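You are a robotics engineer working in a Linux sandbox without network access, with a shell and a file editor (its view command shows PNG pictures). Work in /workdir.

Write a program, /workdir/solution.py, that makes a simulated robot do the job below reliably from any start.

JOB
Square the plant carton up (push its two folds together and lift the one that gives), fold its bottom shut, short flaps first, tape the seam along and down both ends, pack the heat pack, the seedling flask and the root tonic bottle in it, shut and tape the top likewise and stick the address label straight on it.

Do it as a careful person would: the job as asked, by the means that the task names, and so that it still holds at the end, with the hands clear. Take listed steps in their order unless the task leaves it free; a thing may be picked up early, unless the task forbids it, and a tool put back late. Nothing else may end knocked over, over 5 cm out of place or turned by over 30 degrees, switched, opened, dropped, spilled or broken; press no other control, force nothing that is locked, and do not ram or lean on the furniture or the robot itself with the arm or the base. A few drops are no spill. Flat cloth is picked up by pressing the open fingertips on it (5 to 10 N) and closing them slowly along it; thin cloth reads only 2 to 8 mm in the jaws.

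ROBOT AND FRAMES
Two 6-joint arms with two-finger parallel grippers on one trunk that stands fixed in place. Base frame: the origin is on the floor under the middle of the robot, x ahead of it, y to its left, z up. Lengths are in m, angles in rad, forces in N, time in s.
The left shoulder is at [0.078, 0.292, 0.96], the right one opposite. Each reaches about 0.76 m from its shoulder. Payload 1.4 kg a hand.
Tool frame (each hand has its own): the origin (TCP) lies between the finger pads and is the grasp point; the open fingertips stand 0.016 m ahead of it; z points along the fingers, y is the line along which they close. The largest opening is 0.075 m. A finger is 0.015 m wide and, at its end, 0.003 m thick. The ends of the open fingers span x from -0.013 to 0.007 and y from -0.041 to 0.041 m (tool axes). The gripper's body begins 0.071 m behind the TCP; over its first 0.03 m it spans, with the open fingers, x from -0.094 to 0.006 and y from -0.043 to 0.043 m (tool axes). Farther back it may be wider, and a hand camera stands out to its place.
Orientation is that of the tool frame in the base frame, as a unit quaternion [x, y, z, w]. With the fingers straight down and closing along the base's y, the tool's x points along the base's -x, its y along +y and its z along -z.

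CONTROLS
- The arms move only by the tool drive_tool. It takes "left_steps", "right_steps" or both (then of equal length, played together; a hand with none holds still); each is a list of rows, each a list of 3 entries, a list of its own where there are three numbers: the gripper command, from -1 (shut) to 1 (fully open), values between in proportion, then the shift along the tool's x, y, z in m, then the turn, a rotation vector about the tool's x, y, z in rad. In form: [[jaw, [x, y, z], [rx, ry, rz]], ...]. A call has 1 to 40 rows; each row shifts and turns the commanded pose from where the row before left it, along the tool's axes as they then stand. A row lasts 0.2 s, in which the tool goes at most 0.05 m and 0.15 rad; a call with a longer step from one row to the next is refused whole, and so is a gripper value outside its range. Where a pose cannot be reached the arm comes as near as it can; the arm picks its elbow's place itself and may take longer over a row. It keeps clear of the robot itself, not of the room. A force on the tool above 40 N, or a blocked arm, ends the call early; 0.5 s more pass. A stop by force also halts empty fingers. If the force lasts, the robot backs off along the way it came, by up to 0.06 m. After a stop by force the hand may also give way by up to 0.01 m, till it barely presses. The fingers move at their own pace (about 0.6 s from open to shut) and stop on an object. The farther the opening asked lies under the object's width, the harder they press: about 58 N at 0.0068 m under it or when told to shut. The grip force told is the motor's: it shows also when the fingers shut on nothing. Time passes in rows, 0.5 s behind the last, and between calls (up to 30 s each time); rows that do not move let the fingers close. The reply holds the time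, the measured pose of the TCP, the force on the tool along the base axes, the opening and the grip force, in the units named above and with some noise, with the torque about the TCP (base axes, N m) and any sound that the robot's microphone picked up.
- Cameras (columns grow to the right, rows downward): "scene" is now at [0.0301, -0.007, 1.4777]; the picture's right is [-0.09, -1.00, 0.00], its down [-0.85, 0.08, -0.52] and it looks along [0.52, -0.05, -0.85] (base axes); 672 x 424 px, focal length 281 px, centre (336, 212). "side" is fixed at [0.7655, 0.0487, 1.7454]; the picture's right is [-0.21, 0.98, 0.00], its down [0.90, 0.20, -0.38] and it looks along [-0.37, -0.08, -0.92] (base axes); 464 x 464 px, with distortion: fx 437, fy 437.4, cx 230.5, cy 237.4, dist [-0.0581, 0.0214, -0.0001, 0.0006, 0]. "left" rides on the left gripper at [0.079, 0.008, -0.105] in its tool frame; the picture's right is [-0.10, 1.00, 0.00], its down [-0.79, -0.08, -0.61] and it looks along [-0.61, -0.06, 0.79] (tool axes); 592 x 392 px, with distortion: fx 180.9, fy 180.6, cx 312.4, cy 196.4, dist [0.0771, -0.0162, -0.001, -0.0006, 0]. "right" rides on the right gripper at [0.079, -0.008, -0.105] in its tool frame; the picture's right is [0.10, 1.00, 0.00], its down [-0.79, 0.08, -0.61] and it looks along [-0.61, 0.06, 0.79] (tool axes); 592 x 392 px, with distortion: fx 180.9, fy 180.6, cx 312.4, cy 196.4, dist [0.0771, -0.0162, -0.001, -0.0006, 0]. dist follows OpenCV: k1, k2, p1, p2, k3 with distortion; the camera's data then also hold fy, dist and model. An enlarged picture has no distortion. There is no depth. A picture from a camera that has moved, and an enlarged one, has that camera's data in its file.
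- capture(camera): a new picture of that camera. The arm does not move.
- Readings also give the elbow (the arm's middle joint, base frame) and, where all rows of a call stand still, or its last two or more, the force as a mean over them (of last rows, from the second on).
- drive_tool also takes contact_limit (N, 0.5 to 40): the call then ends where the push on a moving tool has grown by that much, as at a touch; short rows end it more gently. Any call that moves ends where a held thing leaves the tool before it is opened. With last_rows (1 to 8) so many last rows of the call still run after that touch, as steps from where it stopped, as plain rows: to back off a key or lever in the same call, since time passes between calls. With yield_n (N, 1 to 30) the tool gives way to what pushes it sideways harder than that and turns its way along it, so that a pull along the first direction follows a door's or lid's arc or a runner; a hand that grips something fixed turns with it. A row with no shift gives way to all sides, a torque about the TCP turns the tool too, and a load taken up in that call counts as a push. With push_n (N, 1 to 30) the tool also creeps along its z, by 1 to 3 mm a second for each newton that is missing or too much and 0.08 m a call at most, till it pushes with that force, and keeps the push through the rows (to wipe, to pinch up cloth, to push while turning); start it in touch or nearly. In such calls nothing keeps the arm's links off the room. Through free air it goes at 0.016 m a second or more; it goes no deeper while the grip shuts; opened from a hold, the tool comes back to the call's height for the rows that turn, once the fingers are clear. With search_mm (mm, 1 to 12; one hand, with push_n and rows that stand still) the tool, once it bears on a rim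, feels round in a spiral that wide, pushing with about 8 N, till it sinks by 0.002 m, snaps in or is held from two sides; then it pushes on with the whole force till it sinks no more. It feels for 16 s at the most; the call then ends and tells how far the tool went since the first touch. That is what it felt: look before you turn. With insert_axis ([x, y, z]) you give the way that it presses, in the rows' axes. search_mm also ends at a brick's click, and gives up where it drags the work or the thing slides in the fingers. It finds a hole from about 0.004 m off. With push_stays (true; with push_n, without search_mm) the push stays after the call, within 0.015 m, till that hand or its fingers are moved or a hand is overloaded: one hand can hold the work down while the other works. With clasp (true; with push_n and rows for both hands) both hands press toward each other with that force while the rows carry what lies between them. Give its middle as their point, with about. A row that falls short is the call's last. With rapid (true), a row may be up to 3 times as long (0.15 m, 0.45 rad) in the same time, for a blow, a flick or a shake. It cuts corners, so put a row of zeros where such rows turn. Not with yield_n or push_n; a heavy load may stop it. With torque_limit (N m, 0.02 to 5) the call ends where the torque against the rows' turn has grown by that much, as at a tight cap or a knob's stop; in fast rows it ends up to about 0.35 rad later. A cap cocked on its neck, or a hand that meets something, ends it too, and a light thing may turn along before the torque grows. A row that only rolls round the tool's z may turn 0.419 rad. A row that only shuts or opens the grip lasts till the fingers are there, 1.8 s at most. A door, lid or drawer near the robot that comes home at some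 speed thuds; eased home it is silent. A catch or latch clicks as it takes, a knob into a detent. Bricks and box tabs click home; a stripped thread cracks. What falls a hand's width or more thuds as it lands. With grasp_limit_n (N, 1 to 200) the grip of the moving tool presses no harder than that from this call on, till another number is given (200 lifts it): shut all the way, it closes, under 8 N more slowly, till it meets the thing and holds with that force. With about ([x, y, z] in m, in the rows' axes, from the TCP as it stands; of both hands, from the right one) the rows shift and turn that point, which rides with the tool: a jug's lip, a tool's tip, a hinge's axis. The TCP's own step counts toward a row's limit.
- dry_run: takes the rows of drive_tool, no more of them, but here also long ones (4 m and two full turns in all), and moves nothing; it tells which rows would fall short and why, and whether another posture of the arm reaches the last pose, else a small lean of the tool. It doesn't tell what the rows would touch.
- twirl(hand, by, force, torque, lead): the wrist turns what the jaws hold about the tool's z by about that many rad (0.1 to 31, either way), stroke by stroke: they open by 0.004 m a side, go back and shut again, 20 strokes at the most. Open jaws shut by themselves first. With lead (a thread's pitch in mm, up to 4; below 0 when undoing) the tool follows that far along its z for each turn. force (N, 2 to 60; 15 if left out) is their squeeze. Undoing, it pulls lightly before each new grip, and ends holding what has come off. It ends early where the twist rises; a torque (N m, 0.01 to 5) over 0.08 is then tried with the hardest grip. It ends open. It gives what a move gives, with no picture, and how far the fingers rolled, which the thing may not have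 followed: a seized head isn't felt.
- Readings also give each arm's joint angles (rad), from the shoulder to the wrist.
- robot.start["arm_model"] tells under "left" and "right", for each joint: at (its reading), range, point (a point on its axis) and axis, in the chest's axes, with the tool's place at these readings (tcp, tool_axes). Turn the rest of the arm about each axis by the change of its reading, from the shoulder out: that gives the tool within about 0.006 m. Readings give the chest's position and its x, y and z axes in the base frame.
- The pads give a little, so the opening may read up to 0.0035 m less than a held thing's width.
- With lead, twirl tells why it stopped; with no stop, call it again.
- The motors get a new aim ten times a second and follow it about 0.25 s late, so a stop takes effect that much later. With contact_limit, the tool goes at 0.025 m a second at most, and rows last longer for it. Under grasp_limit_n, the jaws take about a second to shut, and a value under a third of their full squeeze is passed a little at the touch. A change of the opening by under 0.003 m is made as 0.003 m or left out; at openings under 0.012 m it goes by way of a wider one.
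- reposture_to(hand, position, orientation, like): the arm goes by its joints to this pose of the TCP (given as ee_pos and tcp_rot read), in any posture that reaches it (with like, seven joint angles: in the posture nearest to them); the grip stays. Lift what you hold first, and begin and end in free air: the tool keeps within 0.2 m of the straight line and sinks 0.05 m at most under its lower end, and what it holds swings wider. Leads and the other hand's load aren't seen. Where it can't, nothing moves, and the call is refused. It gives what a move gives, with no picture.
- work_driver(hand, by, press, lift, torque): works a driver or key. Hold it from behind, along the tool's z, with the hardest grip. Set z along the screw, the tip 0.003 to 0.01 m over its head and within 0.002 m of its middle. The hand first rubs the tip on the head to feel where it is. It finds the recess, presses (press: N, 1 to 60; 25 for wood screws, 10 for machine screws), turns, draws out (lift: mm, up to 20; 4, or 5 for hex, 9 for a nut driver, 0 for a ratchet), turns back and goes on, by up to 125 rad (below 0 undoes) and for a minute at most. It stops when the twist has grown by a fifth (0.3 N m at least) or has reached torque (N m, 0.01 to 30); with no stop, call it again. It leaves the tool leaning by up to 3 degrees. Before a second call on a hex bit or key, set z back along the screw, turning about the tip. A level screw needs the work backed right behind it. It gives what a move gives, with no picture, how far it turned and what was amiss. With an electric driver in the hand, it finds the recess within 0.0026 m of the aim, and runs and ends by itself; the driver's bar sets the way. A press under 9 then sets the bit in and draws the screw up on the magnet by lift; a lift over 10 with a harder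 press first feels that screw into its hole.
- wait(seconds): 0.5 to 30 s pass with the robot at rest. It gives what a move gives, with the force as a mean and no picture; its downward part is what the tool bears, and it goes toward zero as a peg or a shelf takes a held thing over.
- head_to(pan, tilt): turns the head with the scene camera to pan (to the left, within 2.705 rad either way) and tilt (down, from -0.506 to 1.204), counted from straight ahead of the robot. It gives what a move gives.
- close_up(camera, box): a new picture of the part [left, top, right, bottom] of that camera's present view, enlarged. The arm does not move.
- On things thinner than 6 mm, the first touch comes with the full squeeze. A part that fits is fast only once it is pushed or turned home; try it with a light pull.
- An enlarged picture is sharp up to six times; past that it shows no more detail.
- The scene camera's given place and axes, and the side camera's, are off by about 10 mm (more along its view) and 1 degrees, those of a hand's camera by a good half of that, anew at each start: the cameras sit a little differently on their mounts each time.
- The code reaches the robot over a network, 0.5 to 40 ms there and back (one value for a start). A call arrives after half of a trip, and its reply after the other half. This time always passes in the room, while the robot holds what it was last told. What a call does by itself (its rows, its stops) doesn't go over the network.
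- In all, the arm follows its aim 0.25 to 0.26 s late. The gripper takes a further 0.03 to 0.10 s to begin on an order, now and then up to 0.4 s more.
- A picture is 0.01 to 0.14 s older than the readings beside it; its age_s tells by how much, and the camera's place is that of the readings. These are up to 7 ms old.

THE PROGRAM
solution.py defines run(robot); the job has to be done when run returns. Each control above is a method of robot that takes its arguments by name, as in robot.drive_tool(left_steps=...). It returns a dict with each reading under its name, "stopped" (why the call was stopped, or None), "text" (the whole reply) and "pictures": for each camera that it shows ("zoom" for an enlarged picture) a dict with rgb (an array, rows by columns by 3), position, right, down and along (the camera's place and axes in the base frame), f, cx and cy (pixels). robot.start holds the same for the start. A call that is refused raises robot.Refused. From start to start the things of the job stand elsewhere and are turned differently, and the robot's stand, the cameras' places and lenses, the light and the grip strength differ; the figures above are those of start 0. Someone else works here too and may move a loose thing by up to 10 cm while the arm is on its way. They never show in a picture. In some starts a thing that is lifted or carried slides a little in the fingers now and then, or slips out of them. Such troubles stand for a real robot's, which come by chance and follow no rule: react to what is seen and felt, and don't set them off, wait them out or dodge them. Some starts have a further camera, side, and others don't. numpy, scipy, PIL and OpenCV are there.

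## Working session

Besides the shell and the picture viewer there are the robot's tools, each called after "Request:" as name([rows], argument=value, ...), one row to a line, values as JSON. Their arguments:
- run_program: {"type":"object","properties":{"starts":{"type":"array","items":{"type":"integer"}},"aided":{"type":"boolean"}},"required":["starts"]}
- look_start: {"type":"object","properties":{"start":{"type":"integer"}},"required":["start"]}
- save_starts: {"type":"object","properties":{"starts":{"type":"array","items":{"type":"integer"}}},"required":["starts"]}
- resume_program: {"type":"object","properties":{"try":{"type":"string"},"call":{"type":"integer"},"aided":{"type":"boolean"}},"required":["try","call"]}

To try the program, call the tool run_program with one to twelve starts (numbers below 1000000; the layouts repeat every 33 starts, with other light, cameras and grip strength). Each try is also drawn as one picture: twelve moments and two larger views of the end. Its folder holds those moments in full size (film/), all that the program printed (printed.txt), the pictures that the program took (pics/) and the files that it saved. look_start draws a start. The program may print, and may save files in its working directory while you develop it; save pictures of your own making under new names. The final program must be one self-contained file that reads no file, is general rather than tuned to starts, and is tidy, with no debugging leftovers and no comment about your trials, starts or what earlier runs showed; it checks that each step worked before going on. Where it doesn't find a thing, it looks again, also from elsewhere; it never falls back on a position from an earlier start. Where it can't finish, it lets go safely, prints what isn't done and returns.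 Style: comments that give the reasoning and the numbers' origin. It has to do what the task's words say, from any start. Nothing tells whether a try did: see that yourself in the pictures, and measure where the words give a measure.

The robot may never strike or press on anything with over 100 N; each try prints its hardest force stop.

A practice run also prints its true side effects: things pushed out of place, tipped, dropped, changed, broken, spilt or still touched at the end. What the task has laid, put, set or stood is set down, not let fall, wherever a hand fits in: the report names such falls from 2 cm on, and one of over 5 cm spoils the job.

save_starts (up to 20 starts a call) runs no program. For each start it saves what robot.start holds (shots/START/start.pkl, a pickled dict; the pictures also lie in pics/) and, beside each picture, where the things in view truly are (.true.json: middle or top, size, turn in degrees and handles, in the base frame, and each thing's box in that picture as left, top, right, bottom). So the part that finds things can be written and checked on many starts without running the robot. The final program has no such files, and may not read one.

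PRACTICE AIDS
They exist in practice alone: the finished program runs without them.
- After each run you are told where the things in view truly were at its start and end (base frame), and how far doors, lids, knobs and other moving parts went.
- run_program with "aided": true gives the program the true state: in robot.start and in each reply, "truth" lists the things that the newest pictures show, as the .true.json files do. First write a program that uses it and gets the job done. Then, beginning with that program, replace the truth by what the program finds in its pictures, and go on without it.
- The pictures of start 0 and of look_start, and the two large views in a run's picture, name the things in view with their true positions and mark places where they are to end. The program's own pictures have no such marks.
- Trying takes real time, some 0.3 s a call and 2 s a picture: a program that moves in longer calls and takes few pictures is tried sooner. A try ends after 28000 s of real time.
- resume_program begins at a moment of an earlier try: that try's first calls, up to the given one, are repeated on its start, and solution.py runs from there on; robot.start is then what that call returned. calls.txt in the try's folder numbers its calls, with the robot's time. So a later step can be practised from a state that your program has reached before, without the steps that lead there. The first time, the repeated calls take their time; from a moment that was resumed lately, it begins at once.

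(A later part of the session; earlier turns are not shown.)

Request:
run_program(starts=[253,254,255,256,257,258,259,260,261,262,263], aided=true)

```text
start 253: the program ran to its end; ended at 1333 s after 807 calls; force stops 0; side effects: none; picture: runs/148_start253/film.png
truly, at the start (base frame, m): heat pack middle [0.542, 0.188, 0.751], turned 112.0 degrees; plant carton inside top [0.426, 0.02, 0.818], turned -90.0 degrees; seedling flask middle [0.333, 0.211, 0.779], turned 162.0 degrees; root tonic bottle middle [0.64, 0.088, 0.781], turned -117.0 degrees; address label middle [0.513, -0.36, 0.815], turned -90.0 degrees; plant carton back bottom flap middle [0.382, -0.13, 0.751], turned to 0.0 degrees (shut 90.0, open 0.0); plant carton left bottom flap middle [0.386, 0.055, 0.748], turned to 0.0 degrees (shut 90.0, open 0.0); plant carton back wall middle [0.476, -0.13, 0.751], turned to 178.0 degrees (shut 90.0, open 0.0); plant carton front bottom flap middle [0.382, 0.02, 0.742], turned to 0.0 degrees (shut 90.0, open 0.0); plant carton left wall middle [0.476, 0.055, 0.748], turned to 2.0 degrees (shut 90.0, open 0.0); plant carton back top flap middle [0.57, -0.13, 0.751], turned to 0.0 degrees (shut 90.0, open 0.0); green tape gun middle [0.507, 0.329, 0.769], turned 2.0 degrees; plant carton left top flap middle [0.566, 0.055, 0.748], turned to 0.0 degrees (shut 90.0, open 0.0); plant carton front top flap middle [0.57, 0.02, 0.742], turned to 0.0 degrees (shut 90.0, open 0.0); label feeder middle [0.539, -0.36, 0.777], turned -90.0 degrees
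truly, at the end (base frame, m): plant carton middle [0.501, -0.02, 0.797], turned -150.0 degrees; heat pack middle [0.396, 0.037, 0.758], turned 28.0 degrees; plant carton inside top [0.463, 0.046, 0.748], turned -150.0 degrees; seedling flask middle [0.483, 0.019, 0.783], turned -70.0 degrees; root tonic bottle middle [0.453, 0.088, 0.784], turned -153.0 degrees; address label middle [0.45, 0.08, 0.855], turned -60.0 degrees; pot deck middle [0.518, -0.645, 0.754], turned -2.0 degrees; label feeder middle [0.539, -0.36, 0.777], turned -90.0 degrees; green tape gun middle [0.5, 0.327, 0.769], turned 4.0 degrees; parts block middle [0.408, -0.87, 0.748], turned -90.0 degrees
truly, parts that move: plant carton back bottom flap turns from 90 (shut) to 0 (open) degrees: 0 at the start, -19.4 to 90.4 on the way, 90 at the end; plant carton left bottom flap turns from 90 (shut) to 0 (open) degrees: 0 at the start, 0 to 153.3 on the way, 89.7 at the end; plant carton back wall turns from 90 (shut) to 0 (open) degrees: 178 at the start, 45 to 178 on the way, 88.9 at the end; plant carton front bottom flap turns from 90 (shut) to 0 (open) degrees: 0 at the start, -0.1 to 90.5 on the way, 90 at the end; plant carton left wall turns from 90 (shut) to 0 (open) degrees: 2 at the start, 2 to 135 on the way, 91.1 at the end; plant carton back top flap turns from 90 (shut) to 0 (open) degrees: 0 at the start, -0.9 to 90.4 on the way, 90.4 at the end; plant carton left top flap turns from 90 (shut) to 0 (open) degrees: 0 at the start, -1.5 to 154.9 on the way, 91.5 at the end; plant carton front top flap turns from 90 (shut) to 0 (open) degrees: 0 at the start, -1.7 to 90.4 on the way, 90.4 at the end

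start 254: the program ran to its end; ended at 1598 s after 990 calls; force stops 0; side effects: none; picture: runs/148_start254/film.png
truly, at the start (base frame, m): plant carton middle [0.487, 0.065, 0.742], turned -85.0 degrees; heat pack middle [0.562, 0.251, 0.751], turned 17.0 degrees; plant carton inside top [0.438, 0.061, 0.818], turned -85.0 degrees; seedling flask middle [0.372, 0.216, 0.779], turned -14.0 degrees; root tonic bottle middle [0.669, 0.003, 0.781], turned 116.0 degrees; address label middle [0.629, -0.327, 0.815], turned -76.0 degrees; plant carton back bottom flap middle [0.407, -0.092, 0.751], turned to 0.0 degrees (shut 90.0, open 0.0); plant carton left bottom flap middle [0.394, 0.092, 0.748], turned to 0.0 degrees (shut 90.0, open 0.0); plant carton back wall middle [0.5, -0.084, 0.751], turned to 178.0 degrees (shut 90.0, open 0.0); plant carton front bottom flap middle [0.394, 0.057, 0.742], turned to 0.0 degrees (shut 90.0, open 0.0); plant carton left wall middle [0.484, 0.1, 0.748], turned to 2.0 degrees (shut 90.0, open 0.0); green tape gun middle [0.541, 0.371, 0.769], turned 1.0 degrees; plant carton left top flap middle [0.574, 0.108, 0.748], turned to 0.0 degrees (shut 90.0, open 0.0); plant carton back top flap middle [0.594, -0.076, 0.751], turned to 0.0 degrees (shut 90.0, open 0.0); plant carton front top flap middle [0.581, 0.073, 0.742], turned to 0.0 degrees (shut 90.0, open 0.0); label feeder middle [0.654, -0.32, 0.777], turned -76.0 degrees
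truly, at the end (base frame, m): plant carton middle [0.486, -0.014, 0.797], turned -147.0 degrees; heat pack middle [0.38, 0.034, 0.758], turned -149.0 degrees; plant carton inside top [0.445, 0.05, 0.748], turned -147.0 degrees; seedling flask middle [0.469, 0.025, 0.783], turned 128.0 degrees; root tonic bottle middle [0.442, 0.09, 0.784], turned 109.0 degrees; address label middle [0.423, 0.082, 0.855], turned -57.0 degrees; pot deck middle [0.518, -0.595, 0.754], turned -2.0 degrees; parts block middle [0.408, -0.82, 0.748], turned -90.0 degrees; green tape gun middle [0.538, 0.372, 0.769], turned 1.0 degrees
truly, parts that move: plant carton back bottom flap turns from 90 (shut) to 0 (open) degrees: 0 at the start, -20.6 to 90.4 on the way, 90 at the end; plant carton left bottom flap turns from 90 (shut) to 0 (open) degrees: 0 at the start, 0 to 154.1 on the way, 89.7 at the end; plant carton back wall turns from 90 (shut) to 0 (open) degrees: 178 at the start, 45 to 178 on the way, 88.6 at the end; plant carton front bottom flap turns from 90 (shut) to 0 (open) degrees: 0 at the start, -0.2 to 90.4 on the way, 90 at the end; plant carton left wall turns from 90 (shut) to 0 (open) degrees: 2 at the start, 2 to 135 on the way, 91.4 at the end; plant carton left top flap turns from 90 (shut) to 0 (open) degrees: 0 at the start, 0 to 155.9 on the way, 92.7 at the end; plant carton back top flap turns from 90 (shut) to 0 (open) degrees: 0 at the start, -1.4 to 90.4 on the way, 90.4 at the end; plant carton front top flap turns from 90 (shut) to 0 (open) degrees: 0 at the start, -2.4 to 90.4 on the way, 90.3 at the end

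start 255: the program ran to its end; ended at 1600 s after 986 calls; force stops 0; side effects: none; picture: runs/148_start255/film.png
truly, at the start (base frame, m): heat pack middle [0.432, 0.24, 0.751], turned 87.0 degrees; plant carton inside top [0.426, 0.07, 0.818], turned -90.0 degrees; seedling flask middle [0.645, 0.077, 0.779], turned -20.0 degrees; root tonic bottle middle [0.366, 0.274, 0.781], turned 168.0 degrees; address label middle [0.513, -0.31, 0.815], turned -90.0 degrees; plant carton back bottom flap middle [0.382, -0.08, 0.751], turned to 0.0 degrees (shut 90.0, open 0.0); plant carton left bottom flap middle [0.386, 0.105, 0.748], turned to 0.0 degrees (shut 90.0, open 0.0); plant carton front bottom flap middle [0.382, 0.07, 0.742], turned to 0.0 degrees (shut 90.0, open 0.0); plant carton left wall middle [0.476, 0.105, 0.748], turned to 2.0 degrees (shut 90.0, open 0.0); plant carton back wall middle [0.476, -0.08, 0.751], turned to 178.0 degrees (shut 90.0, open 0.0); green tape gun middle [0.507, 0.379, 0.769], turned 2.0 degrees; plant carton left top flap middle [0.566, 0.105, 0.748], turned to 0.0 degrees (shut 90.0, open 0.0); plant carton front top flap middle [0.57, 0.07, 0.742], turned to 0.0 degrees (shut 90.0, open 0.0); plant carton back top flap middle [0.57, -0.08, 0.751], turned to 0.0 degrees (shut 90.0, open 0.0); label feeder middle [0.539, -0.31, 0.777], turned -90.0 degrees
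truly, at the end (base frame, m): plant carton middle [0.485, -0.025, 0.797], turned -145.0 degrees; heat pack middle [0.38, 0.016, 0.758], turned 36.0 degrees; seedling flask middle [0.468, 0.002, 0.783], turned 101.0 degrees; root tonic bottle middle [0.426, 0.078, 0.784], turned 136.0 degrees; address label middle [0.424, 0.07, 0.855], turned -55.0 degrees; pot deck middle [0.518, -0.595, 0.754], turned -2.0 degrees; green tape gun middle [0.498, 0.379, 0.769], turned 2.0 degrees; parts block middle [0.408, -0.82, 0.748], turned -90.0 degrees; label feeder middle [0.539, -0.31, 0.777], turned -90.0 degrees
truly, parts that move: plant carton back bottom flap turns from 90 (shut) to 0 (open) degrees: 0 at the start, -20.5 to 90.4 on the way, 90 at the end; plant carton left bottom flap turns from 90 (shut) to 0 (open) degrees: 0 at the start, 0 to 153.8 on the way, 89.7 at the end; plant carton front bottom flap turns from 90 (shut) to 0 (open) degrees: 0 at the start, -1 to 90.4 on the way, 90 at the end; plant carton left wall turns from 90 (shut) to 0 (open) degrees: 2 at the start, 2 to 135 on the way, 90.2 at the end; plant carton back wall turns from 90 (shut) to 0 (open) degrees: 178 at the start, 45 to 178 on the way, 89.8 at the end; plant carton left top flap turns from 90 (shut) to 0 (open) degrees: 0 at the start, -0.4 to 155.8 on the way, 93.4 at the end; plant carton front top flap turns from 90 (shut) to 0 (open) degrees: 0 at the start, -0.9 to 90.5 on the way, 90.5 at the end; plant carton back top flap turns from 90 (shut) to 0 (open) degrees: 0 at the start, -1 to 90.6 on the way, 90.5 at the end

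start 256: the program ran to its end; ended at 1591 s after 994 calls; force stops 0; side effects: none; picture: runs/148_start256/film.png
truly, at the start (base frame, m): plant carton middle [0.423, -0.013, 0.742], turned -99.0 degrees; heat pack middle [0.469, 0.209, 0.751], turned 2.0 degrees; plant carton inside top [0.374, -0.005, 0.818], turned -99.0 degrees; seedling flask middle [0.316, 0.219, 0.779], turned 47.0 degrees; root tonic bottle middle [0.596, 0.102, 0.781], turned 114.0 degrees; address label middle [0.391, -0.371, 0.815], turned -112.0 degrees; plant carton back bottom flap middle [0.307, -0.146, 0.751], turned to 0.0 degrees (shut 90.0, open 0.0); plant carton back wall middle [0.399, -0.161, 0.751], turned to 178.0 degrees (shut 90.0, open 0.0); plant carton front bottom flap middle [0.331, 0.002, 0.742], turned to 0.0 degrees (shut 90.0, open 0.0); plant carton left bottom flap middle [0.34, 0.036, 0.748], turned to 0.0 degrees (shut 90.0, open 0.0); plant carton back top flap middle [0.492, -0.176, 0.751], turned to 0.0 degrees (shut 90.0, open 0.0); plant carton left wall middle [0.429, 0.022, 0.748], turned to 2.0 degrees (shut 90.0, open 0.0); label feeder middle [0.415, -0.381, 0.777], turned -112.0 degrees; plant carton front top flap middle [0.516, -0.028, 0.742], turned to 0.0 degrees (shut 90.0, open 0.0); plant carton left top flap middle [0.518, 0.007, 0.748], turned to 0.0 degrees (shut 90.0, open 0.0); green tape gun middle [0.534, 0.327, 0.769], turned 1.0 degrees
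truly, at the end (base frame, m): plant carton middle [0.486, -0.025, 0.797], turned -146.0 degrees; heat pack middle [0.376, 0.025, 0.758], turned -147.0 degrees; plant carton inside top [0.443, 0.038, 0.748], turned -146.0 degrees; seedling flask middle [0.463, 0.005, 0.783], turned -174.0 degrees; root tonic bottle middle [0.427, 0.079, 0.784], turned 87.0 degrees; address label middle [0.425, 0.072, 0.855], turned -56.0 degrees; label feeder middle [0.415, -0.381, 0.777], turned -112.0 degrees; pot deck middle [0.468, -0.645, 0.754], turned -2.0 degrees; folded green t-shirt middle [0.605, 0.611, 0.769], turned -89.0 degrees; parts block middle [0.358, -0.87, 0.748], turned -90.0 degrees; folded green t-shirt middle [0.613, 0.602, 0.749], turned -91.0 degrees; green tape gun middle [0.524, 0.32, 0.769], turned 2.0 degrees; level float middle [0.358, -0.913, 0.789], turned -90.0 degrees
truly, parts that move: plant carton back bottom flap turns from 90 (shut) to 0 (open) degrees: 0 at the start, -24.7 to 90.3 on the way, 90 at the end; plant carton back wall turns from 90 (shut) to 0 (open) degrees: 178 at the start, 45 to 178 on the way, 89.3 at the end; plant carton front bottom flap turns from 90 (shut) to 0 (open) degrees: 0 at the start, -0.7 to 90.4 on the way, 90 at the end; plant carton left bottom flap turns from 90 (shut) to 0 (open) degrees: 0 at the start, 0 to 154.8 on the way, 89.7 at the end; plant carton back top flap turns from 90 (shut) to 0 (open) degrees: 0 at the start, -1.1 to 90.5 on the way, 90.5 at the end; plant carton left wall turns from 90 (shut) to 0 (open) degrees: 2 at the start, 2 to 135 on the way, 90.7 at the end; plant carton front top flap turns from 90 (shut) to 0 (open) degrees: 0 at the start, -2.4 to 90.6 on the way, 90.5 at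 the end; plant carton left top flap turns from 90 (shut) to 0 (open) degrees: 0 at the start, -0.5 to 154.4 on the way, 93.5 at the end

start 257: the program ran to its end; ended at 1426 s after 924 calls; force stops 0; side effects: none; picture: runs/148_start257/film.png
truly, at the start (base frame, m): heat pack middle [0.633, 0.326, 0.751], turned 66.0 degrees; plant carton inside top [0.407, 0.161, 0.818], turned -89.0 degrees; seedling flask middle [0.474, 0.358, 0.779], turned 77.0 degrees; root tonic bottle middle [0.645, 0.145, 0.781], turned 169.0 degrees; address label middle [0.643, -0.194, 0.815], turned -104.0 degrees; plant carton left bottom flap middle [0.366, 0.195, 0.748], turned to 0.0 degrees (shut 90.0, open 0.0); plant carton back bottom flap middle [0.366, 0.01, 0.751], turned to 0.0 degrees (shut 90.0, open 0.0); plant carton front bottom flap middle [0.363, 0.16, 0.742], turned to 0.0 degrees (shut 90.0, open 0.0); plant carton left wall middle [0.456, 0.197, 0.748], turned to 2.0 degrees (shut 90.0, open 0.0); plant carton back wall middle [0.459, 0.012, 0.751], turned to 178.0 degrees (shut 90.0, open 0.0); plant carton left top flap middle [0.546, 0.199, 0.748], turned to 0.0 degrees (shut 90.0, open 0.0); plant carton front top flap middle [0.55, 0.164, 0.742], turned to 0.0 degrees (shut 90.0, open 0.0); plant carton back top flap middle [0.553, 0.014, 0.751], turned to 0.0 degrees (shut 90.0, open 0.0); green tape gun middle [0.547, 0.481, 0.769], turned 1.0 degrees
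truly, at the end (base frame, m): plant carton middle [0.498, -0.012, 0.797], turned -150.0 degrees; heat pack middle [0.394, 0.042, 0.758], turned -152.0 degrees; plant carton inside top [0.46, 0.055, 0.748], turned -150.0 degrees; seedling flask middle [0.479, 0.022, 0.783], turned -130.0 degrees; root tonic bottle middle [0.456, 0.092, 0.784], turned 51.0 degrees; address label middle [0.444, 0.087, 0.855], turned -61.0 degrees; parts block middle [0.458, -0.72, 0.748], turned -90.0 degrees; level float middle [0.458, -0.763, 0.789], turned -90.0 degrees; green tape gun middle [0.546, 0.476, 0.769], turned 2.0 degrees; level tube middle [0.458, -0.812, 0.78], turned -90.0 degrees; pot deck middle [0.568, -0.495, 0.754], turned -2.0 degrees
truly, parts that move: plant carton left bottom flap turns from 90 (shut) to 0 (open) degrees: 0 at the start, 0 to 152.8 on the way, 89.7 at the end; plant carton back bottom flap turns from 90 (shut) to 0 (open) degrees: 0 at the start, -22.5 to 90.5 on the way, 90 at the end; plant carton front bottom flap turns from 90 (shut) to 0 (open) degrees: 0 at the start, -1.5 to 90.5 on the way, 90 at the end; plant carton left wall turns from 90 (shut) to 0 (open) degrees: 2 at the start, 2 to 135 on the way, 90.3 at the end; plant carton back wall turns from 90 (shut) to 0 (open) degrees: 178 at the start, 45 to 178 on the way, 89.7 at the end; plant carton left top flap turns from 90 (shut) to 0 (open) degrees: 0 at the start, -0.6 to 148.1 on the way, 90.4 at the end; plant carton front top flap turns from 90 (shut) to 0 (open) degrees: 0 at the start, -2.1 to 90.4 on the way, 90.3 at the end; plant carton back top flap turns from 90 (shut) to 0 (open) degrees: 0 at the start, -1.4 to 90.4 on the way, 90.3 at the end

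start 258: the program ran to its end; ended at 1539 s after 945 calls; force stops 1, the hardest at 40 N; side effects: none; picture: runs/148_start258/film.png
truly, at the start (base frame, m): heat pack middle [0.587, 0.249, 0.751], turned 23.0 degrees; plant carton inside top [0.405, 0.034, 0.818], turned -103.0 degrees; seedling flask middle [0.427, 0.246, 0.779], turned 153.0 degrees; root tonic bottle middle [0.696, 0.004, 0.781], turned 30.0 degrees; address label middle [0.589, -0.315, 0.815], turned -96.0 degrees; plant carton back bottom flap middle [0.329, -0.103, 0.751], turned to 0.0 degrees (shut 90.0, open 0.0); plant carton back wall middle [0.421, -0.123, 0.751], turned to 178.0 degrees (shut 90.0, open 0.0); plant carton left bottom flap middle [0.374, 0.077, 0.748], turned to 0.0 degrees (shut 90.0, open 0.0); plant carton front bottom flap middle [0.362, 0.044, 0.742], turned to 0.0 degrees (shut 90.0, open 0.0); plant carton back top flap middle [0.512, -0.144, 0.751], turned to 0.0 degrees (shut 90.0, open 0.0); plant carton left wall middle [0.461, 0.057, 0.748], turned to 2.0 degrees (shut 90.0, open 0.0); plant carton front top flap middle [0.545, 0.003, 0.742], turned to 0.0 degrees (shut 90.0, open 0.0); plant carton left top flap middle [0.549, 0.038, 0.748], turned to 0.0 degrees (shut 90.0, open 0.0); label feeder middle [0.615, -0.318, 0.777], turned -96.0 degrees; green tape gun middle [0.538, 0.387, 0.769], turned 3.0 degrees
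truly, at the end (base frame, m): plant carton middle [0.482, -0.01, 0.797], turned -147.0 degrees; heat pack middle [0.381, 0.039, 0.758], turned -148.0 degrees; seedling flask middle [0.46, 0.025, 0.783], turned -74.0 degrees; root tonic bottle middle [0.43, 0.097, 0.784], turned 21.0 degrees; address label middle [0.423, 0.089, 0.855], turned -58.0 degrees; pot deck middle [0.518, -0.595, 0.754], turned -2.0 degrees; parts block middle [0.408, -0.82, 0.748], turned -90.0 degrees; level float middle [0.408, -0.863, 0.789], turned -90.0 degrees; green tape gun middle [0.537, 0.384, 0.769], turned 3.0 degrees
truly, parts that move: plant carton back bottom flap turns from 90 (shut) to 0 (open) degrees: 0 at the start, -22.9 to 90.3 on the way, 90 at the end; plant carton back wall turns from 90 (shut) to 0 (open) degrees: 178 at the start, 45 to 178 on the way, 89.4 at the end; plant carton left bottom flap turns from 90 (shut) to 0 (open) degrees: 0 at the start, 0 to 152.6 on the way, 89.7 at the end; plant carton front bottom flap turns from 90 (shut) to 0 (open) degrees: 0 at the start, -1.1 to 90.3 on the way, 90 at the end; plant carton back top flap turns from 90 (shut) to 0 (open) degrees: 0 at the start, -0.8 to 90.5 on the way, 90.4 at the end; plant carton left wall turns from 90 (shut) to 0 (open) degrees: 2 at the start, 2 to 135 on the way, 90.6 at the end; plant carton front top flap turns from 90 (shut) to 0 (open) degrees: 0 at the start, -2.6 to 90.5 on the way, 90.4 at the end; plant carton left top flap turns from 90 (shut) to 0 (open) degrees: 0 at the start, -0.4 to 156 on the way, 92.1 at the end

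start 259: the program ran to its end; ended at 1571 s after 990 calls; force stops 0; side effects: none; picture: runs/148_start259/film.png
truly, at the start (base frame, m): heat pack middle [0.716, 0.251, 0.751], turned 86.0 degrees; plant carton inside top [0.488, 0.125, 0.818], turned -108.0 degrees; seedling flask middle [0.419, 0.301, 0.779], turned -144.0 degrees; root tonic bottle middle [0.516, 0.322, 0.781], turned -29.0 degrees; address label middle [0.459, -0.263, 0.815], turned -113.0 degrees; plant carton back bottom flap middle [0.4, -0.005, 0.751], turned to 0.0 degrees (shut 90.0, open 0.0); plant carton right bottom flap middle [0.393, -0.039, 0.744], turned to -0.0 degrees (shut 90.0, open 0.0); plant carton back wall middle [0.49, -0.033, 0.751], turned to 178.0 degrees (shut 90.0, open 0.0); plant carton front bottom flap middle [0.446, 0.138, 0.742], turned to 0.0 degrees (shut 90.0, open 0.0); plant carton left bottom flap middle [0.46, 0.17, 0.748], turned to 0.0 degrees (shut 90.0, open 0.0); label feeder middle [0.483, -0.273, 0.777], turned -113.0 degrees; plant carton back top flap middle [0.579, -0.062, 0.751], turned to 0.0 degrees (shut 90.0, open 0.0); plant carton left wall middle [0.546, 0.143, 0.748], turned to 2.0 degrees (shut 90.0, open 0.0); green tape gun middle [0.558, 0.435, 0.769], turned 3.0 degrees; plant carton front top flap middle [0.625, 0.081, 0.742], turned to 0.0 degrees (shut 90.0, open 0.0)
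truly, at the end (base frame, m): plant carton middle [0.474, -0.016, 0.797], turned -142.0 degrees; heat pack middle [0.365, 0.022, 0.758], turned 42.0 degrees; seedling flask middle [0.454, 0.026, 0.783], turned -94.0 degrees; root tonic bottle middle [0.415, 0.089, 0.784], turned -71.0 degrees; address label middle [0.405, 0.076, 0.855], turned -53.0 degrees; parts block middle [0.458, -0.77, 0.748], turned -90.0 degrees; level float middle [0.458, -0.813, 0.789], turned -90.0 degrees; pot deck middle [0.568, -0.545, 0.754], turned -2.0 degrees; label feeder middle [0.483, -0.273, 0.777], turned -113.0 degrees; green tape gun middle [0.554, 0.431, 0.769], turned 3.0 degrees; level tube middle [0.458, -0.862, 0.78], turned -90.0 degrees
truly, parts that move: plant carton back bottom flap turns from 90 (shut) to 0 (open) degrees: 0 at the start, -21.7 to 90.6 on the way, 90 at the end; plant carton right bottom flap turns from 90 (shut) to 0 (open) degrees: -0 at the start, -0.1 to 157.6 on the way, 89.7 at the end; plant carton back wall turns from 90 (shut) to 0 (open) degrees: 178 at the start, 45 to 178 on the way, 90.1 at the end; plant carton front bottom flap turns from 90 (shut) to 0 (open) degrees: 0 at the start, -1.4 to 90.6 on the way, 90 at the end; plant carton left bottom flap turns from 90 (shut) to 0 (open) degrees: 0 at the start, 0 to 155.8 on the way, 89.9 at the end; plant carton back top flap turns from 90 (shut) to 0 (open) degrees: 0 at the start, -0.9 to 90.6 on the way, 90.6 at the end; plant carton left wall turns from 90 (shut) to 0 (open) degrees: 2 at the start, 2 to 135 on the way, 89.9 at the end; plant carton front top flap turns from 90 (shut) to 0 (open) degrees: 0 at the start, -0.6 to 90.6 on the way, 90.6 at the end

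start 260: the program ran to its end; ended at 1343 s after 827 calls; force stops 0; side effects: none; picture: runs/148_start260/film.png
truly, at the start (base frame, m): plant carton middle [0.476, 0.07, 0.742], turned -90.0 degrees; heat pack middle [0.578, 0.255, 0.751], turned -3.0 degrees; plant carton inside top [0.426, 0.07, 0.818], turned -90.0 degrees; seedling flask middle [0.473, 0.247, 0.779], turned 43.0 degrees; root tonic bottle middle [0.648, 0.157, 0.781], turned 104.0 degrees; address label middle [0.513, -0.31, 0.815], turned -90.0 degrees; plant carton back bottom flap middle [0.382, -0.08, 0.751], turned to 0.0 degrees (shut 90.0, open 0.0); plant carton back wall middle [0.476, -0.08, 0.751], turned to 178.0 degrees (shut 90.0, open 0.0); plant carton front bottom flap middle [0.382, 0.07, 0.742], turned to 0.0 degrees (shut 90.0, open 0.0); plant carton left bottom flap middle [0.386, 0.105, 0.748], turned to 0.0 degrees (shut 90.0, open 0.0); plant carton back top flap middle [0.57, -0.08, 0.751], turned to 0.0 degrees (shut 90.0, open 0.0); plant carton left wall middle [0.476, 0.105, 0.748], turned to 2.0 degrees (shut 90.0, open 0.0); label feeder middle [0.539, -0.31, 0.777], turned -90.0 degrees; green tape gun middle [0.507, 0.379, 0.769], turned 2.0 degrees; plant carton front top flap middle [0.57, 0.07, 0.742], turned to 0.0 degrees (shut 90.0, open 0.0); plant carton left top flap middle [0.566, 0.105, 0.748], turned to 0.0 degrees (shut 90.0, open 0.0)
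truly, at the end (base frame, m): plant carton middle [0.482, -0.022, 0.797], turned -152.0 degrees; heat pack middle [0.383, 0.038, 0.758], turned -151.0 degrees; plant carton inside top [0.446, 0.046, 0.748], turned -152.0 degrees; seedling flask middle [0.466, 0.023, 0.783], turned -179.0 degrees; root tonic bottle middle [0.44, 0.087, 0.784], turned 63.0 degrees; address label middle [0.431, 0.079, 0.855], turned -62.0 degrees; pot deck middle [0.518, -0.595, 0.754], turned -2.0 degrees; green tape gun middle [0.496, 0.373, 0.769], turned 2.0 degrees; parts block middle [0.408, -0.82, 0.748], turned -90.0 degrees; level float middle [0.408, -0.863, 0.789], turned -90.0 degrees; label feeder middle [0.539, -0.31, 0.777], turned -90.0 degrees
truly, parts that move: plant carton back bottom flap turns from 90 (shut) to 0 (open) degrees: 0 at the start, -21.4 to 90.4 on the way, 90 at the end; plant carton back wall turns from 90 (shut) to 0 (open) degrees: 178 at the start, 45 to 178 on the way, 89.3 at the end; plant carton front bottom flap turns from 90 (shut) to 0 (open) degrees: 0 at the start, -0.4 to 90.4 on the way, 90 at the end; plant carton left bottom flap turns from 90 (shut) to 0 (open) degrees: 0 at the start, 0 to 157 on the way, 89.7 at the end; plant carton back top flap turns from 90 (shut) to 0 (open) degrees: 0 at the start, -1.3 to 90.5 on the way, 90.5 at the end; plant carton left wall turns from 90 (shut) to 0 (open) degrees: 2 at the start, 2 to 135 on the way, 90.7 at the end; plant carton front top flap turns from 90 (shut) to 0 (open) degrees: 0 at the start, -1.6 to 90.5 on the way, 90.4 at the end; plant carton left top flap turns from 90 (shut) to 0 (open) degrees: 0 at the start, -0.4 to 155.7 on the way, 93 at the end

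start 261: the program ran to its end; ended at 1356 s after 848 calls; force stops 0; side effects: none; picture: runs/148_start261/film.png
truly, at the start (base frame, m): heat pack middle [0.613, 0.245, 0.751], turned -16.0 degrees; plant carton inside top [0.443, 0.061, 0.818], turned -95.0 degrees; seedling flask middle [0.356, 0.234, 0.779], turned -132.0 degrees; root tonic bottle middle [0.431, 0.239, 0.781], turned 90.0 degrees; address label middle [0.451, -0.276, 0.815], turned -104.0 degrees; plant carton back bottom flap middle [0.384, -0.084, 0.751], turned to 0.0 degrees (shut 90.0, open 0.0); plant carton left bottom flap middle [0.406, 0.1, 0.748], turned to 0.0 degrees (shut 90.0, open 0.0); plant carton front bottom flap middle [0.398, 0.065, 0.742], turned to 0.0 degrees (shut 90.0, open 0.0); plant carton back wall middle [0.478, -0.093, 0.751], turned to 178.0 degrees (shut 90.0, open 0.0); plant carton left wall middle [0.495, 0.091, 0.748], turned to 2.0 degrees (shut 90.0, open 0.0); label feeder middle [0.476, -0.282, 0.777], turned -104.0 degrees; plant carton left top flap middle [0.585, 0.083, 0.748], turned to 0.0 degrees (shut 90.0, open 0.0); plant carton back top flap middle [0.571, -0.102, 0.751], turned to 0.0 degrees (shut 90.0, open 0.0); green tape gun middle [0.52, 0.372, 0.769], turned -1.0 degrees; plant carton front top flap middle [0.585, 0.047, 0.742], turned to 0.0 degrees (shut 90.0, open 0.0)
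truly, at the end (base frame, m): plant carton middle [0.489, -0.014, 0.797], turned -148.0 degrees; heat pack middle [0.391, 0.044, 0.758], turned -147.0 degrees; plant carton inside top [0.448, 0.051, 0.748], turned -148.0 degrees; seedling flask middle [0.466, 0.025, 0.783], turned -47.0 degrees; root tonic bottle middle [0.436, 0.095, 0.784], turned 37.0 degrees; address label middle [0.433, 0.084, 0.855], turned -59.0 degrees; pot deck middle [0.518, -0.595, 0.754], turned -2.0 degrees; parts block middle [0.408, -0.82, 0.748], turned -90.0 degrees; label feeder middle [0.476, -0.282, 0.777], turned -104.0 degrees; green tape gun middle [0.516, 0.37, 0.769], turned 0.0 degrees
truly, parts that move: plant carton back bottom flap turns from 90 (shut) to 0 (open) degrees: 0 at the start, -26.9 to 90.4 on the way, 90 at the end; plant carton left bottom flap turns from 90 (shut) to 0 (open) degrees: 0 at the start, 0 to 154.5 on the way, 89.7 at the end; plant carton front bottom flap turns from 90 (shut) to 0 (open) degrees: 0 at the start, -1 to 90.5 on the way, 90 at the end; plant carton back wall turns from 90 (shut) to 0 (open) degrees: 178 at the start, 45 to 178 on the way, 88.9 at the end; plant carton left wall turns from 90 (shut) to 0 (open) degrees: 2 at the start, 2 to 135 on the way, 91.1 at the end; plant carton left top flap turns from 90 (shut) to 0 (open) degrees: 0 at the start, -0.4 to 156.6 on the way, 92.7 at the end; plant carton back top flap turns from 90 (shut) to 0 (open) degrees: 0 at the start, -1.2 to 90.5 on the way, 90.4 at the end; plant carton front top flap turns from 90 (shut) to 0 (open) degrees: 0 at the start, -2 to 90.5 on the way, 90.4 at the end

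start 262: the program ran to its end; ended at 1430 s after 891 calls; force stops 0; side effects: none; picture: runs/148_start262/film.png
truly, at the start (base frame, m): heat pack middle [0.686, 0.205, 0.751], turned -71.0 degrees; plant carton inside top [0.495, 0.068, 0.818], turned -109.0 degrees; seedling flask middle [0.406, 0.244, 0.779], turned -157.0 degrees; root tonic bottle middle [0.497, 0.219, 0.781], turned -50.0 degrees; address label middle [0.495, -0.341, 0.815], turned -109.0 degrees; plant carton right bottom flap middle [0.397, -0.094, 0.744], turned to -0.0 degrees (shut 90.0, open 0.0); plant carton back bottom flap middle [0.404, -0.06, 0.751], turned to 0.0 degrees (shut 90.0, open 0.0); plant carton back wall middle [0.493, -0.09, 0.751], turned to 178.0 degrees (shut 90.0, open 0.0); plant carton front bottom flap middle [0.453, 0.082, 0.742], turned to 0.0 degrees (shut 90.0, open 0.0); plant carton back top flap middle [0.582, -0.121, 0.751], turned to 0.0 degrees (shut 90.0, open 0.0); plant carton left bottom flap middle [0.468, 0.114, 0.748], turned to 0.0 degrees (shut 90.0, open 0.0); label feeder middle [0.519, -0.35, 0.777], turned -109.0 degrees; plant carton left wall middle [0.553, 0.085, 0.748], turned to 2.0 degrees (shut 90.0, open 0.0); plant carton front top flap middle [0.631, 0.021, 0.742], turned to 0.0 degrees (shut 90.0, open 0.0); green tape gun middle [0.557, 0.379, 0.769], turned 2.0 degrees; plant carton left top flap middle [0.638, 0.055, 0.748], turned to 0.0 degrees (shut 90.0, open 0.0)
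truly, at the end (base frame, m): plant carton middle [0.492, -0.034, 0.797], turned -150.0 degrees; heat pack middle [0.389, 0.019, 0.758], turned -150.0 degrees; plant carton inside top [0.455, 0.033, 0.748], turned -150.0 degrees; seedling flask middle [0.477, 0.006, 0.783], turned -25.0 degrees; root tonic bottle middle [0.45, 0.073, 0.784], turned -160.0 degrees; address label middle [0.439, 0.066, 0.855], turned -61.0 degrees; label feeder middle [0.519, -0.35, 0.777], turned -109.0 degrees; pot deck middle [0.568, -0.595, 0.754], turned -2.0 degrees; parts block middle [0.458, -0.82, 0.748], turned -90.0 degrees; green tape gun middle [0.549, 0.381, 0.769], turned 2.0 degrees; level float middle [0.458, -0.863, 0.789], turned -90.0 degrees
truly, parts that move: plant carton right bottom flap turns from 90 (shut) to 0 (open) degrees: -0 at the start, -0.1 to 156.1 on the way, 89.7 at the end; plant carton back bottom flap turns from 90 (shut) to 0 (open) degrees: 0 at the start, -21.3 to 90.5 on the way, 90 at the end; plant carton back wall turns from 90 (shut) to 0 (open) degrees: 178 at the start, 45 to 178 on the way, 89.8 at the end; plant carton front bottom flap turns from 90 (shut) to 0 (open) degrees: 0 at the start, -1.5 to 90.5 on the way, 90 at the end; plant carton back top flap turns from 90 (shut) to 0 (open) degrees: 0 at the start, -0.9 to 90.5 on the way, 90.5 at the end; plant carton left bottom flap turns from 90 (shut) to 0 (open) degrees: 0 at the start, 0 to 152.1 on the way, 89.7 at the end; plant carton left wall turns from 90 (shut) to 0 (open) degrees: 2 at the start, 2 to 135 on the way, 90.2 at the end; plant carton front top flap turns from 90 (shut) to 0 (open) degrees: 0 at the start, -1.4 to 90.5 on the way, 90.4 at the end

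start 263: the program ran to its end; ended at 1510 s after 936 calls; force stops 0; side effects: none; picture: runs/148_start263/film.png
truly, at the start (base frame, m): heat pack middle [0.694, -0.018, 0.751], turned 107.0 degrees; plant carton inside top [0.484, 0.151, 0.818], turned -103.0 degrees; seedling flask middle [0.425, 0.32, 0.779], turned 136.0 degrees; root tonic bottle middle [0.654, 0.334, 0.781], turned -152.0 degrees; address label middle [0.651, -0.184, 0.815], turned -118.0 degrees; plant carton left bottom flap middle [0.452, 0.194, 0.748], turned to 0.0 degrees (shut 90.0, open 0.0); plant carton front bottom flap middle [0.44, 0.16, 0.742], turned to 0.0 degrees (shut 90.0, open 0.0); plant carton left wall middle [0.54, 0.174, 0.748], turned to 2.0 degrees (shut 90.0, open 0.0); plant carton back bottom flap middle [0.408, 0.014, 0.751], turned to 0.0 degrees (shut 90.0, open 0.0); plant carton right bottom flap middle [0.404, -0.021, 0.744], turned to -0.0 degrees (shut 90.0, open 0.0); plant carton back wall middle [0.499, -0.006, 0.751], turned to 178.0 degrees (shut 90.0, open 0.0); pot deck middle [0.568, -0.495, 0.754], turned -2.0 degrees; plant carton left top flap middle [0.627, 0.154, 0.748], turned to 0.0 degrees (shut 90.0, open 0.0); plant carton right wall middle [0.491, -0.041, 0.744], turned to 2.0 degrees (shut 90.0, open 0.0); plant carton front top flap middle [0.624, 0.119, 0.742], turned to 0.0 degrees (shut 90.0, open 0.0); parts block middle [0.458, -0.72, 0.748], turned -90.0 degrees
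truly, at the end (base frame, m): plant carton middle [0.505, -0.027, 0.797], turned -149.0 degrees; heat pack middle [0.405, 0.026, 0.758], turned 33.0 degrees; plant carton inside top [0.466, 0.039, 0.748], turned -149.0 degrees; root tonic bottle middle [0.458, 0.084, 0.784], turned 180.0 degrees; address label middle [0.451, 0.073, 0.855], turned -60.0 degrees; parts block middle [0.458, -0.72, 0.748], turned -90.0 degrees; level float middle [0.458, -0.763, 0.789], turned -90.0 degrees; level tube middle [0.458, -0.812, 0.78], turned -90.0 degrees; pot deck middle [0.568, -0.495, 0.754], turned -2.0 degrees; green tape gun middle [0.595, 0.441, 0.769], turned 1.0 degrees
truly, parts that move: plant carton left bottom flap turns from 90 (shut) to 0 (open) degrees: 0 at the start, 0 to 154.2 on the way, 89.8 at the end; plant carton front bottom flap turns from 90 (shut) to 0 (open) degrees: 0 at the start, -0.7 to 90.5 on the way, 90 at the end; plant carton left wall turns from 90 (shut) to 0 (open) degrees: 2 at the start, 2 to 135 on the way, 91.6 at the end; plant carton back bottom flap turns from 90 (shut) to 0 (open) degrees: 0 at the start, -19.3 to 90.4 on the way, 90 at the end; plant carton right bottom flap turns from 90 (shut) to 0 (open) degrees: -0 at the start, -0.1 to 155.1 on the way, 89.7 at the end; plant carton back wall turns from 90 (shut) to 0 (open) degrees: 178 at the start, 45 to 178 on the way, 88.4 at the end; plant carton left top flap turns from 90 (shut) to 0 (open) degrees: 0 at the start, -0.4 to 155.1 on the way, 91.5 at the end; plant carton right wall turns from 90 (shut) to 0 (open) degrees: 2 at the start, 2 to 135 on the way, 91.6 at the end
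```

```bash
cd /workdir && ./dg 148 && ./mont 4 1600 $(for s in 253 254 255 256 257 258 259 260 261 262 263; do ls runs/148_start$s/*step20* 2>/dev/null | head -1; done); ls runs/148_start253 | head -60
```

```text
start253: 
   S4  !! call 285 drive_tool row 3 (right hand): the held thing left the to

start254: 
   S1 [105] MISHAP the jaws missed the heat pack
   S4  !! call 306 drive_tool row 3 (right hand): the held thing left the to
   S16  !! call 690 drive_tool row 2 (left hand): the held thing left the too | [690] MISHAP row 2 (left hand): the held thing left the tool; the comm | [754] MISHAP the tape did not take on the near end+

start255: 
   S2 [231] MISHAP the fingertips did not get into the carton+
   S16 [805] MISHAP the tape did not take on the near end

start256: 
   S1  !! call 159 drive_tool row 4 (left hand): the held thing left the too | [159] MISHAP row 4 (left hand): the held thing left the tool; the comm
   S2 [248] MISHAP the fingertips did not get into the carton+
   S13  !! call 723 drive_tool row 3 (left hand): the held thing left the too |  !! call 724 drive_tool row 1 (left hand): the held thing left the too
   S16 [823] MISHAP the tape did not take on the near end

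start257: 
   S1  !! call 143 drive_tool row 4 (left hand): the held thing left the too | [143] MISHAP row 4 (left hand): the held thing left the tool; the comm |  !! call 199 drive_tool row 4 (left hand): the held thing left the too | [199] MISHAP row 4 (left hand): the held thing left the tool; the comm |  !! call 225 drive_tool row 1 (left hand): the held thing left the too | [226] MISHAP the jaws missed the bottle
   S4  !! call 386 drive_tool row 3 (left hand): the held thing left the too |  !! call 387 drive_tool row 1 (right hand): the held thing left the to

start258: 
   S2 [250] MISHAP the fingertips did not get into the carton |  !! call 266 drive_tool row 3 (right hand): the force on the tool pass | [266] MISHAP row 3 (right hand): the force on the tool passed its limi | [316] MISHAP the fingertips did not get into the carton

start259: 
   S4  !! call 378 drive_tool row 3 (right hand): the held thing left the to
   S7 [512] MISHAP the tape did not take on the far end
   S13  !! call 783 drive_tool row 3 (left hand): the held thing left the too

start260: 
start261: 
   S2 [220] MISHAP the fingertips did not get into the carton
   S4  !! call 329 drive_tool row 3 (right hand): the held thing left the to

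start262: 
   S1 [104] MISHAP the jaws missed the flask |  !! call 175 drive_tool row 1 (left hand): the held thing left the too | [175] MISHAP row 1 (left hand): the held thing left the tool; the comm

start263: 
   S4  !! call 330 drive_tool row 3 (right hand): the held thing left the to |  !! call 331 drive_tool row 1 (left hand): the held thing left the too+
   S16 [761] MISHAP the tape did not take on the near end

calls.txt
ck_0.pkl
ck_1.pkl
ck_10.pkl
ck_11.pkl
ck_12.pkl
ck_13.pkl
ck_14.pkl
ck_15.pkl
ck_16.pkl
ck_17.pkl
ck_18.pkl
ck_19.pkl
ck_2.pkl
ck_20.pkl
ck_3.pkl
ck_4.pkl
ck_5.pkl
ck_6.pkl
ck_7.pkl
ck_8.pkl
ck_9.pkl
film
film.png
log.txt
pics
printed.txt
rec.pkl
s_096_step1.png
s_176_step2.png
s_256_step3.png
s_275_step4.png
s_299_step5.png
s_324_step6.png
s_345_step7.png
s_436_step8.png
s_476_step9.png
s_491_step10.png
s_532_step11.png
s_557_step12.png
s_583_step13.png
s_616_step14.png
s_637_step15.png
s_655_step16.png
s_743_step17.png
s_762_step18.png
s_780_hover.png
s_795_step19.png
s_807_step20.png
solution.py
v_048_heat.pkl
v_051_heat.pkl
v_052_flas.pkl
v_053_flas.pkl
v_056_flas.pkl
v_057_flas.pkl
v_058_bott.pkl
v_061_bott.pkl
v_062_gun.pkl
v_069_labe.pkl
```

View /tmp/a.png

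```text
read_image /tmp/a.png failed: ret.returncode=1, ret.stderr=b'convert: the picture is 6400x3027 pixels; each side may be at most 4096\n'
```

```bash
cd /workdir && cat mont; ./mont 4 380 $(for s in 253 254 255 256 257 258 259 260 261 262 263; do ls runs/148_start$s/*step20* 2>/dev/null | head -1; done)
```

```text
#!/usr/bin/env python3
import sys,cv2,os,numpy as np
cv2.imwrite("/tmp/a.png",np.zeros((8,8,3),np.uint8))
n,W=int(sys.argv[1]),int(sys.argv[2]);ims=[]
for f in sys.argv[3:]:
    im=cv2.imread(f);im=cv2.resize(im,(W,im.shape[0]*W//im.shape[1]),interpolation=cv2.INTER_AREA)
    if not os.path.basename(f).startswith('s_'): cv2.putText(im,os.path.basename(f)[:-4],(3,14),0,0.5,(0,255,255),1)
    ims.append(im)
rows=[]
for i in range(0,len(ims),n):
    r=ims[i:i+n];H=max(a.shape[0] for a in r);row=np.zeros((H,W*min(n,len(ims)),3),np.uint8)
    for k,a in enumerate(r): row[:a.shape[0],k*W:(k+1)*W]=a
    rows.append(row)
cv2.imwrite('/tmp/a.png',np.vstack(rows))
```

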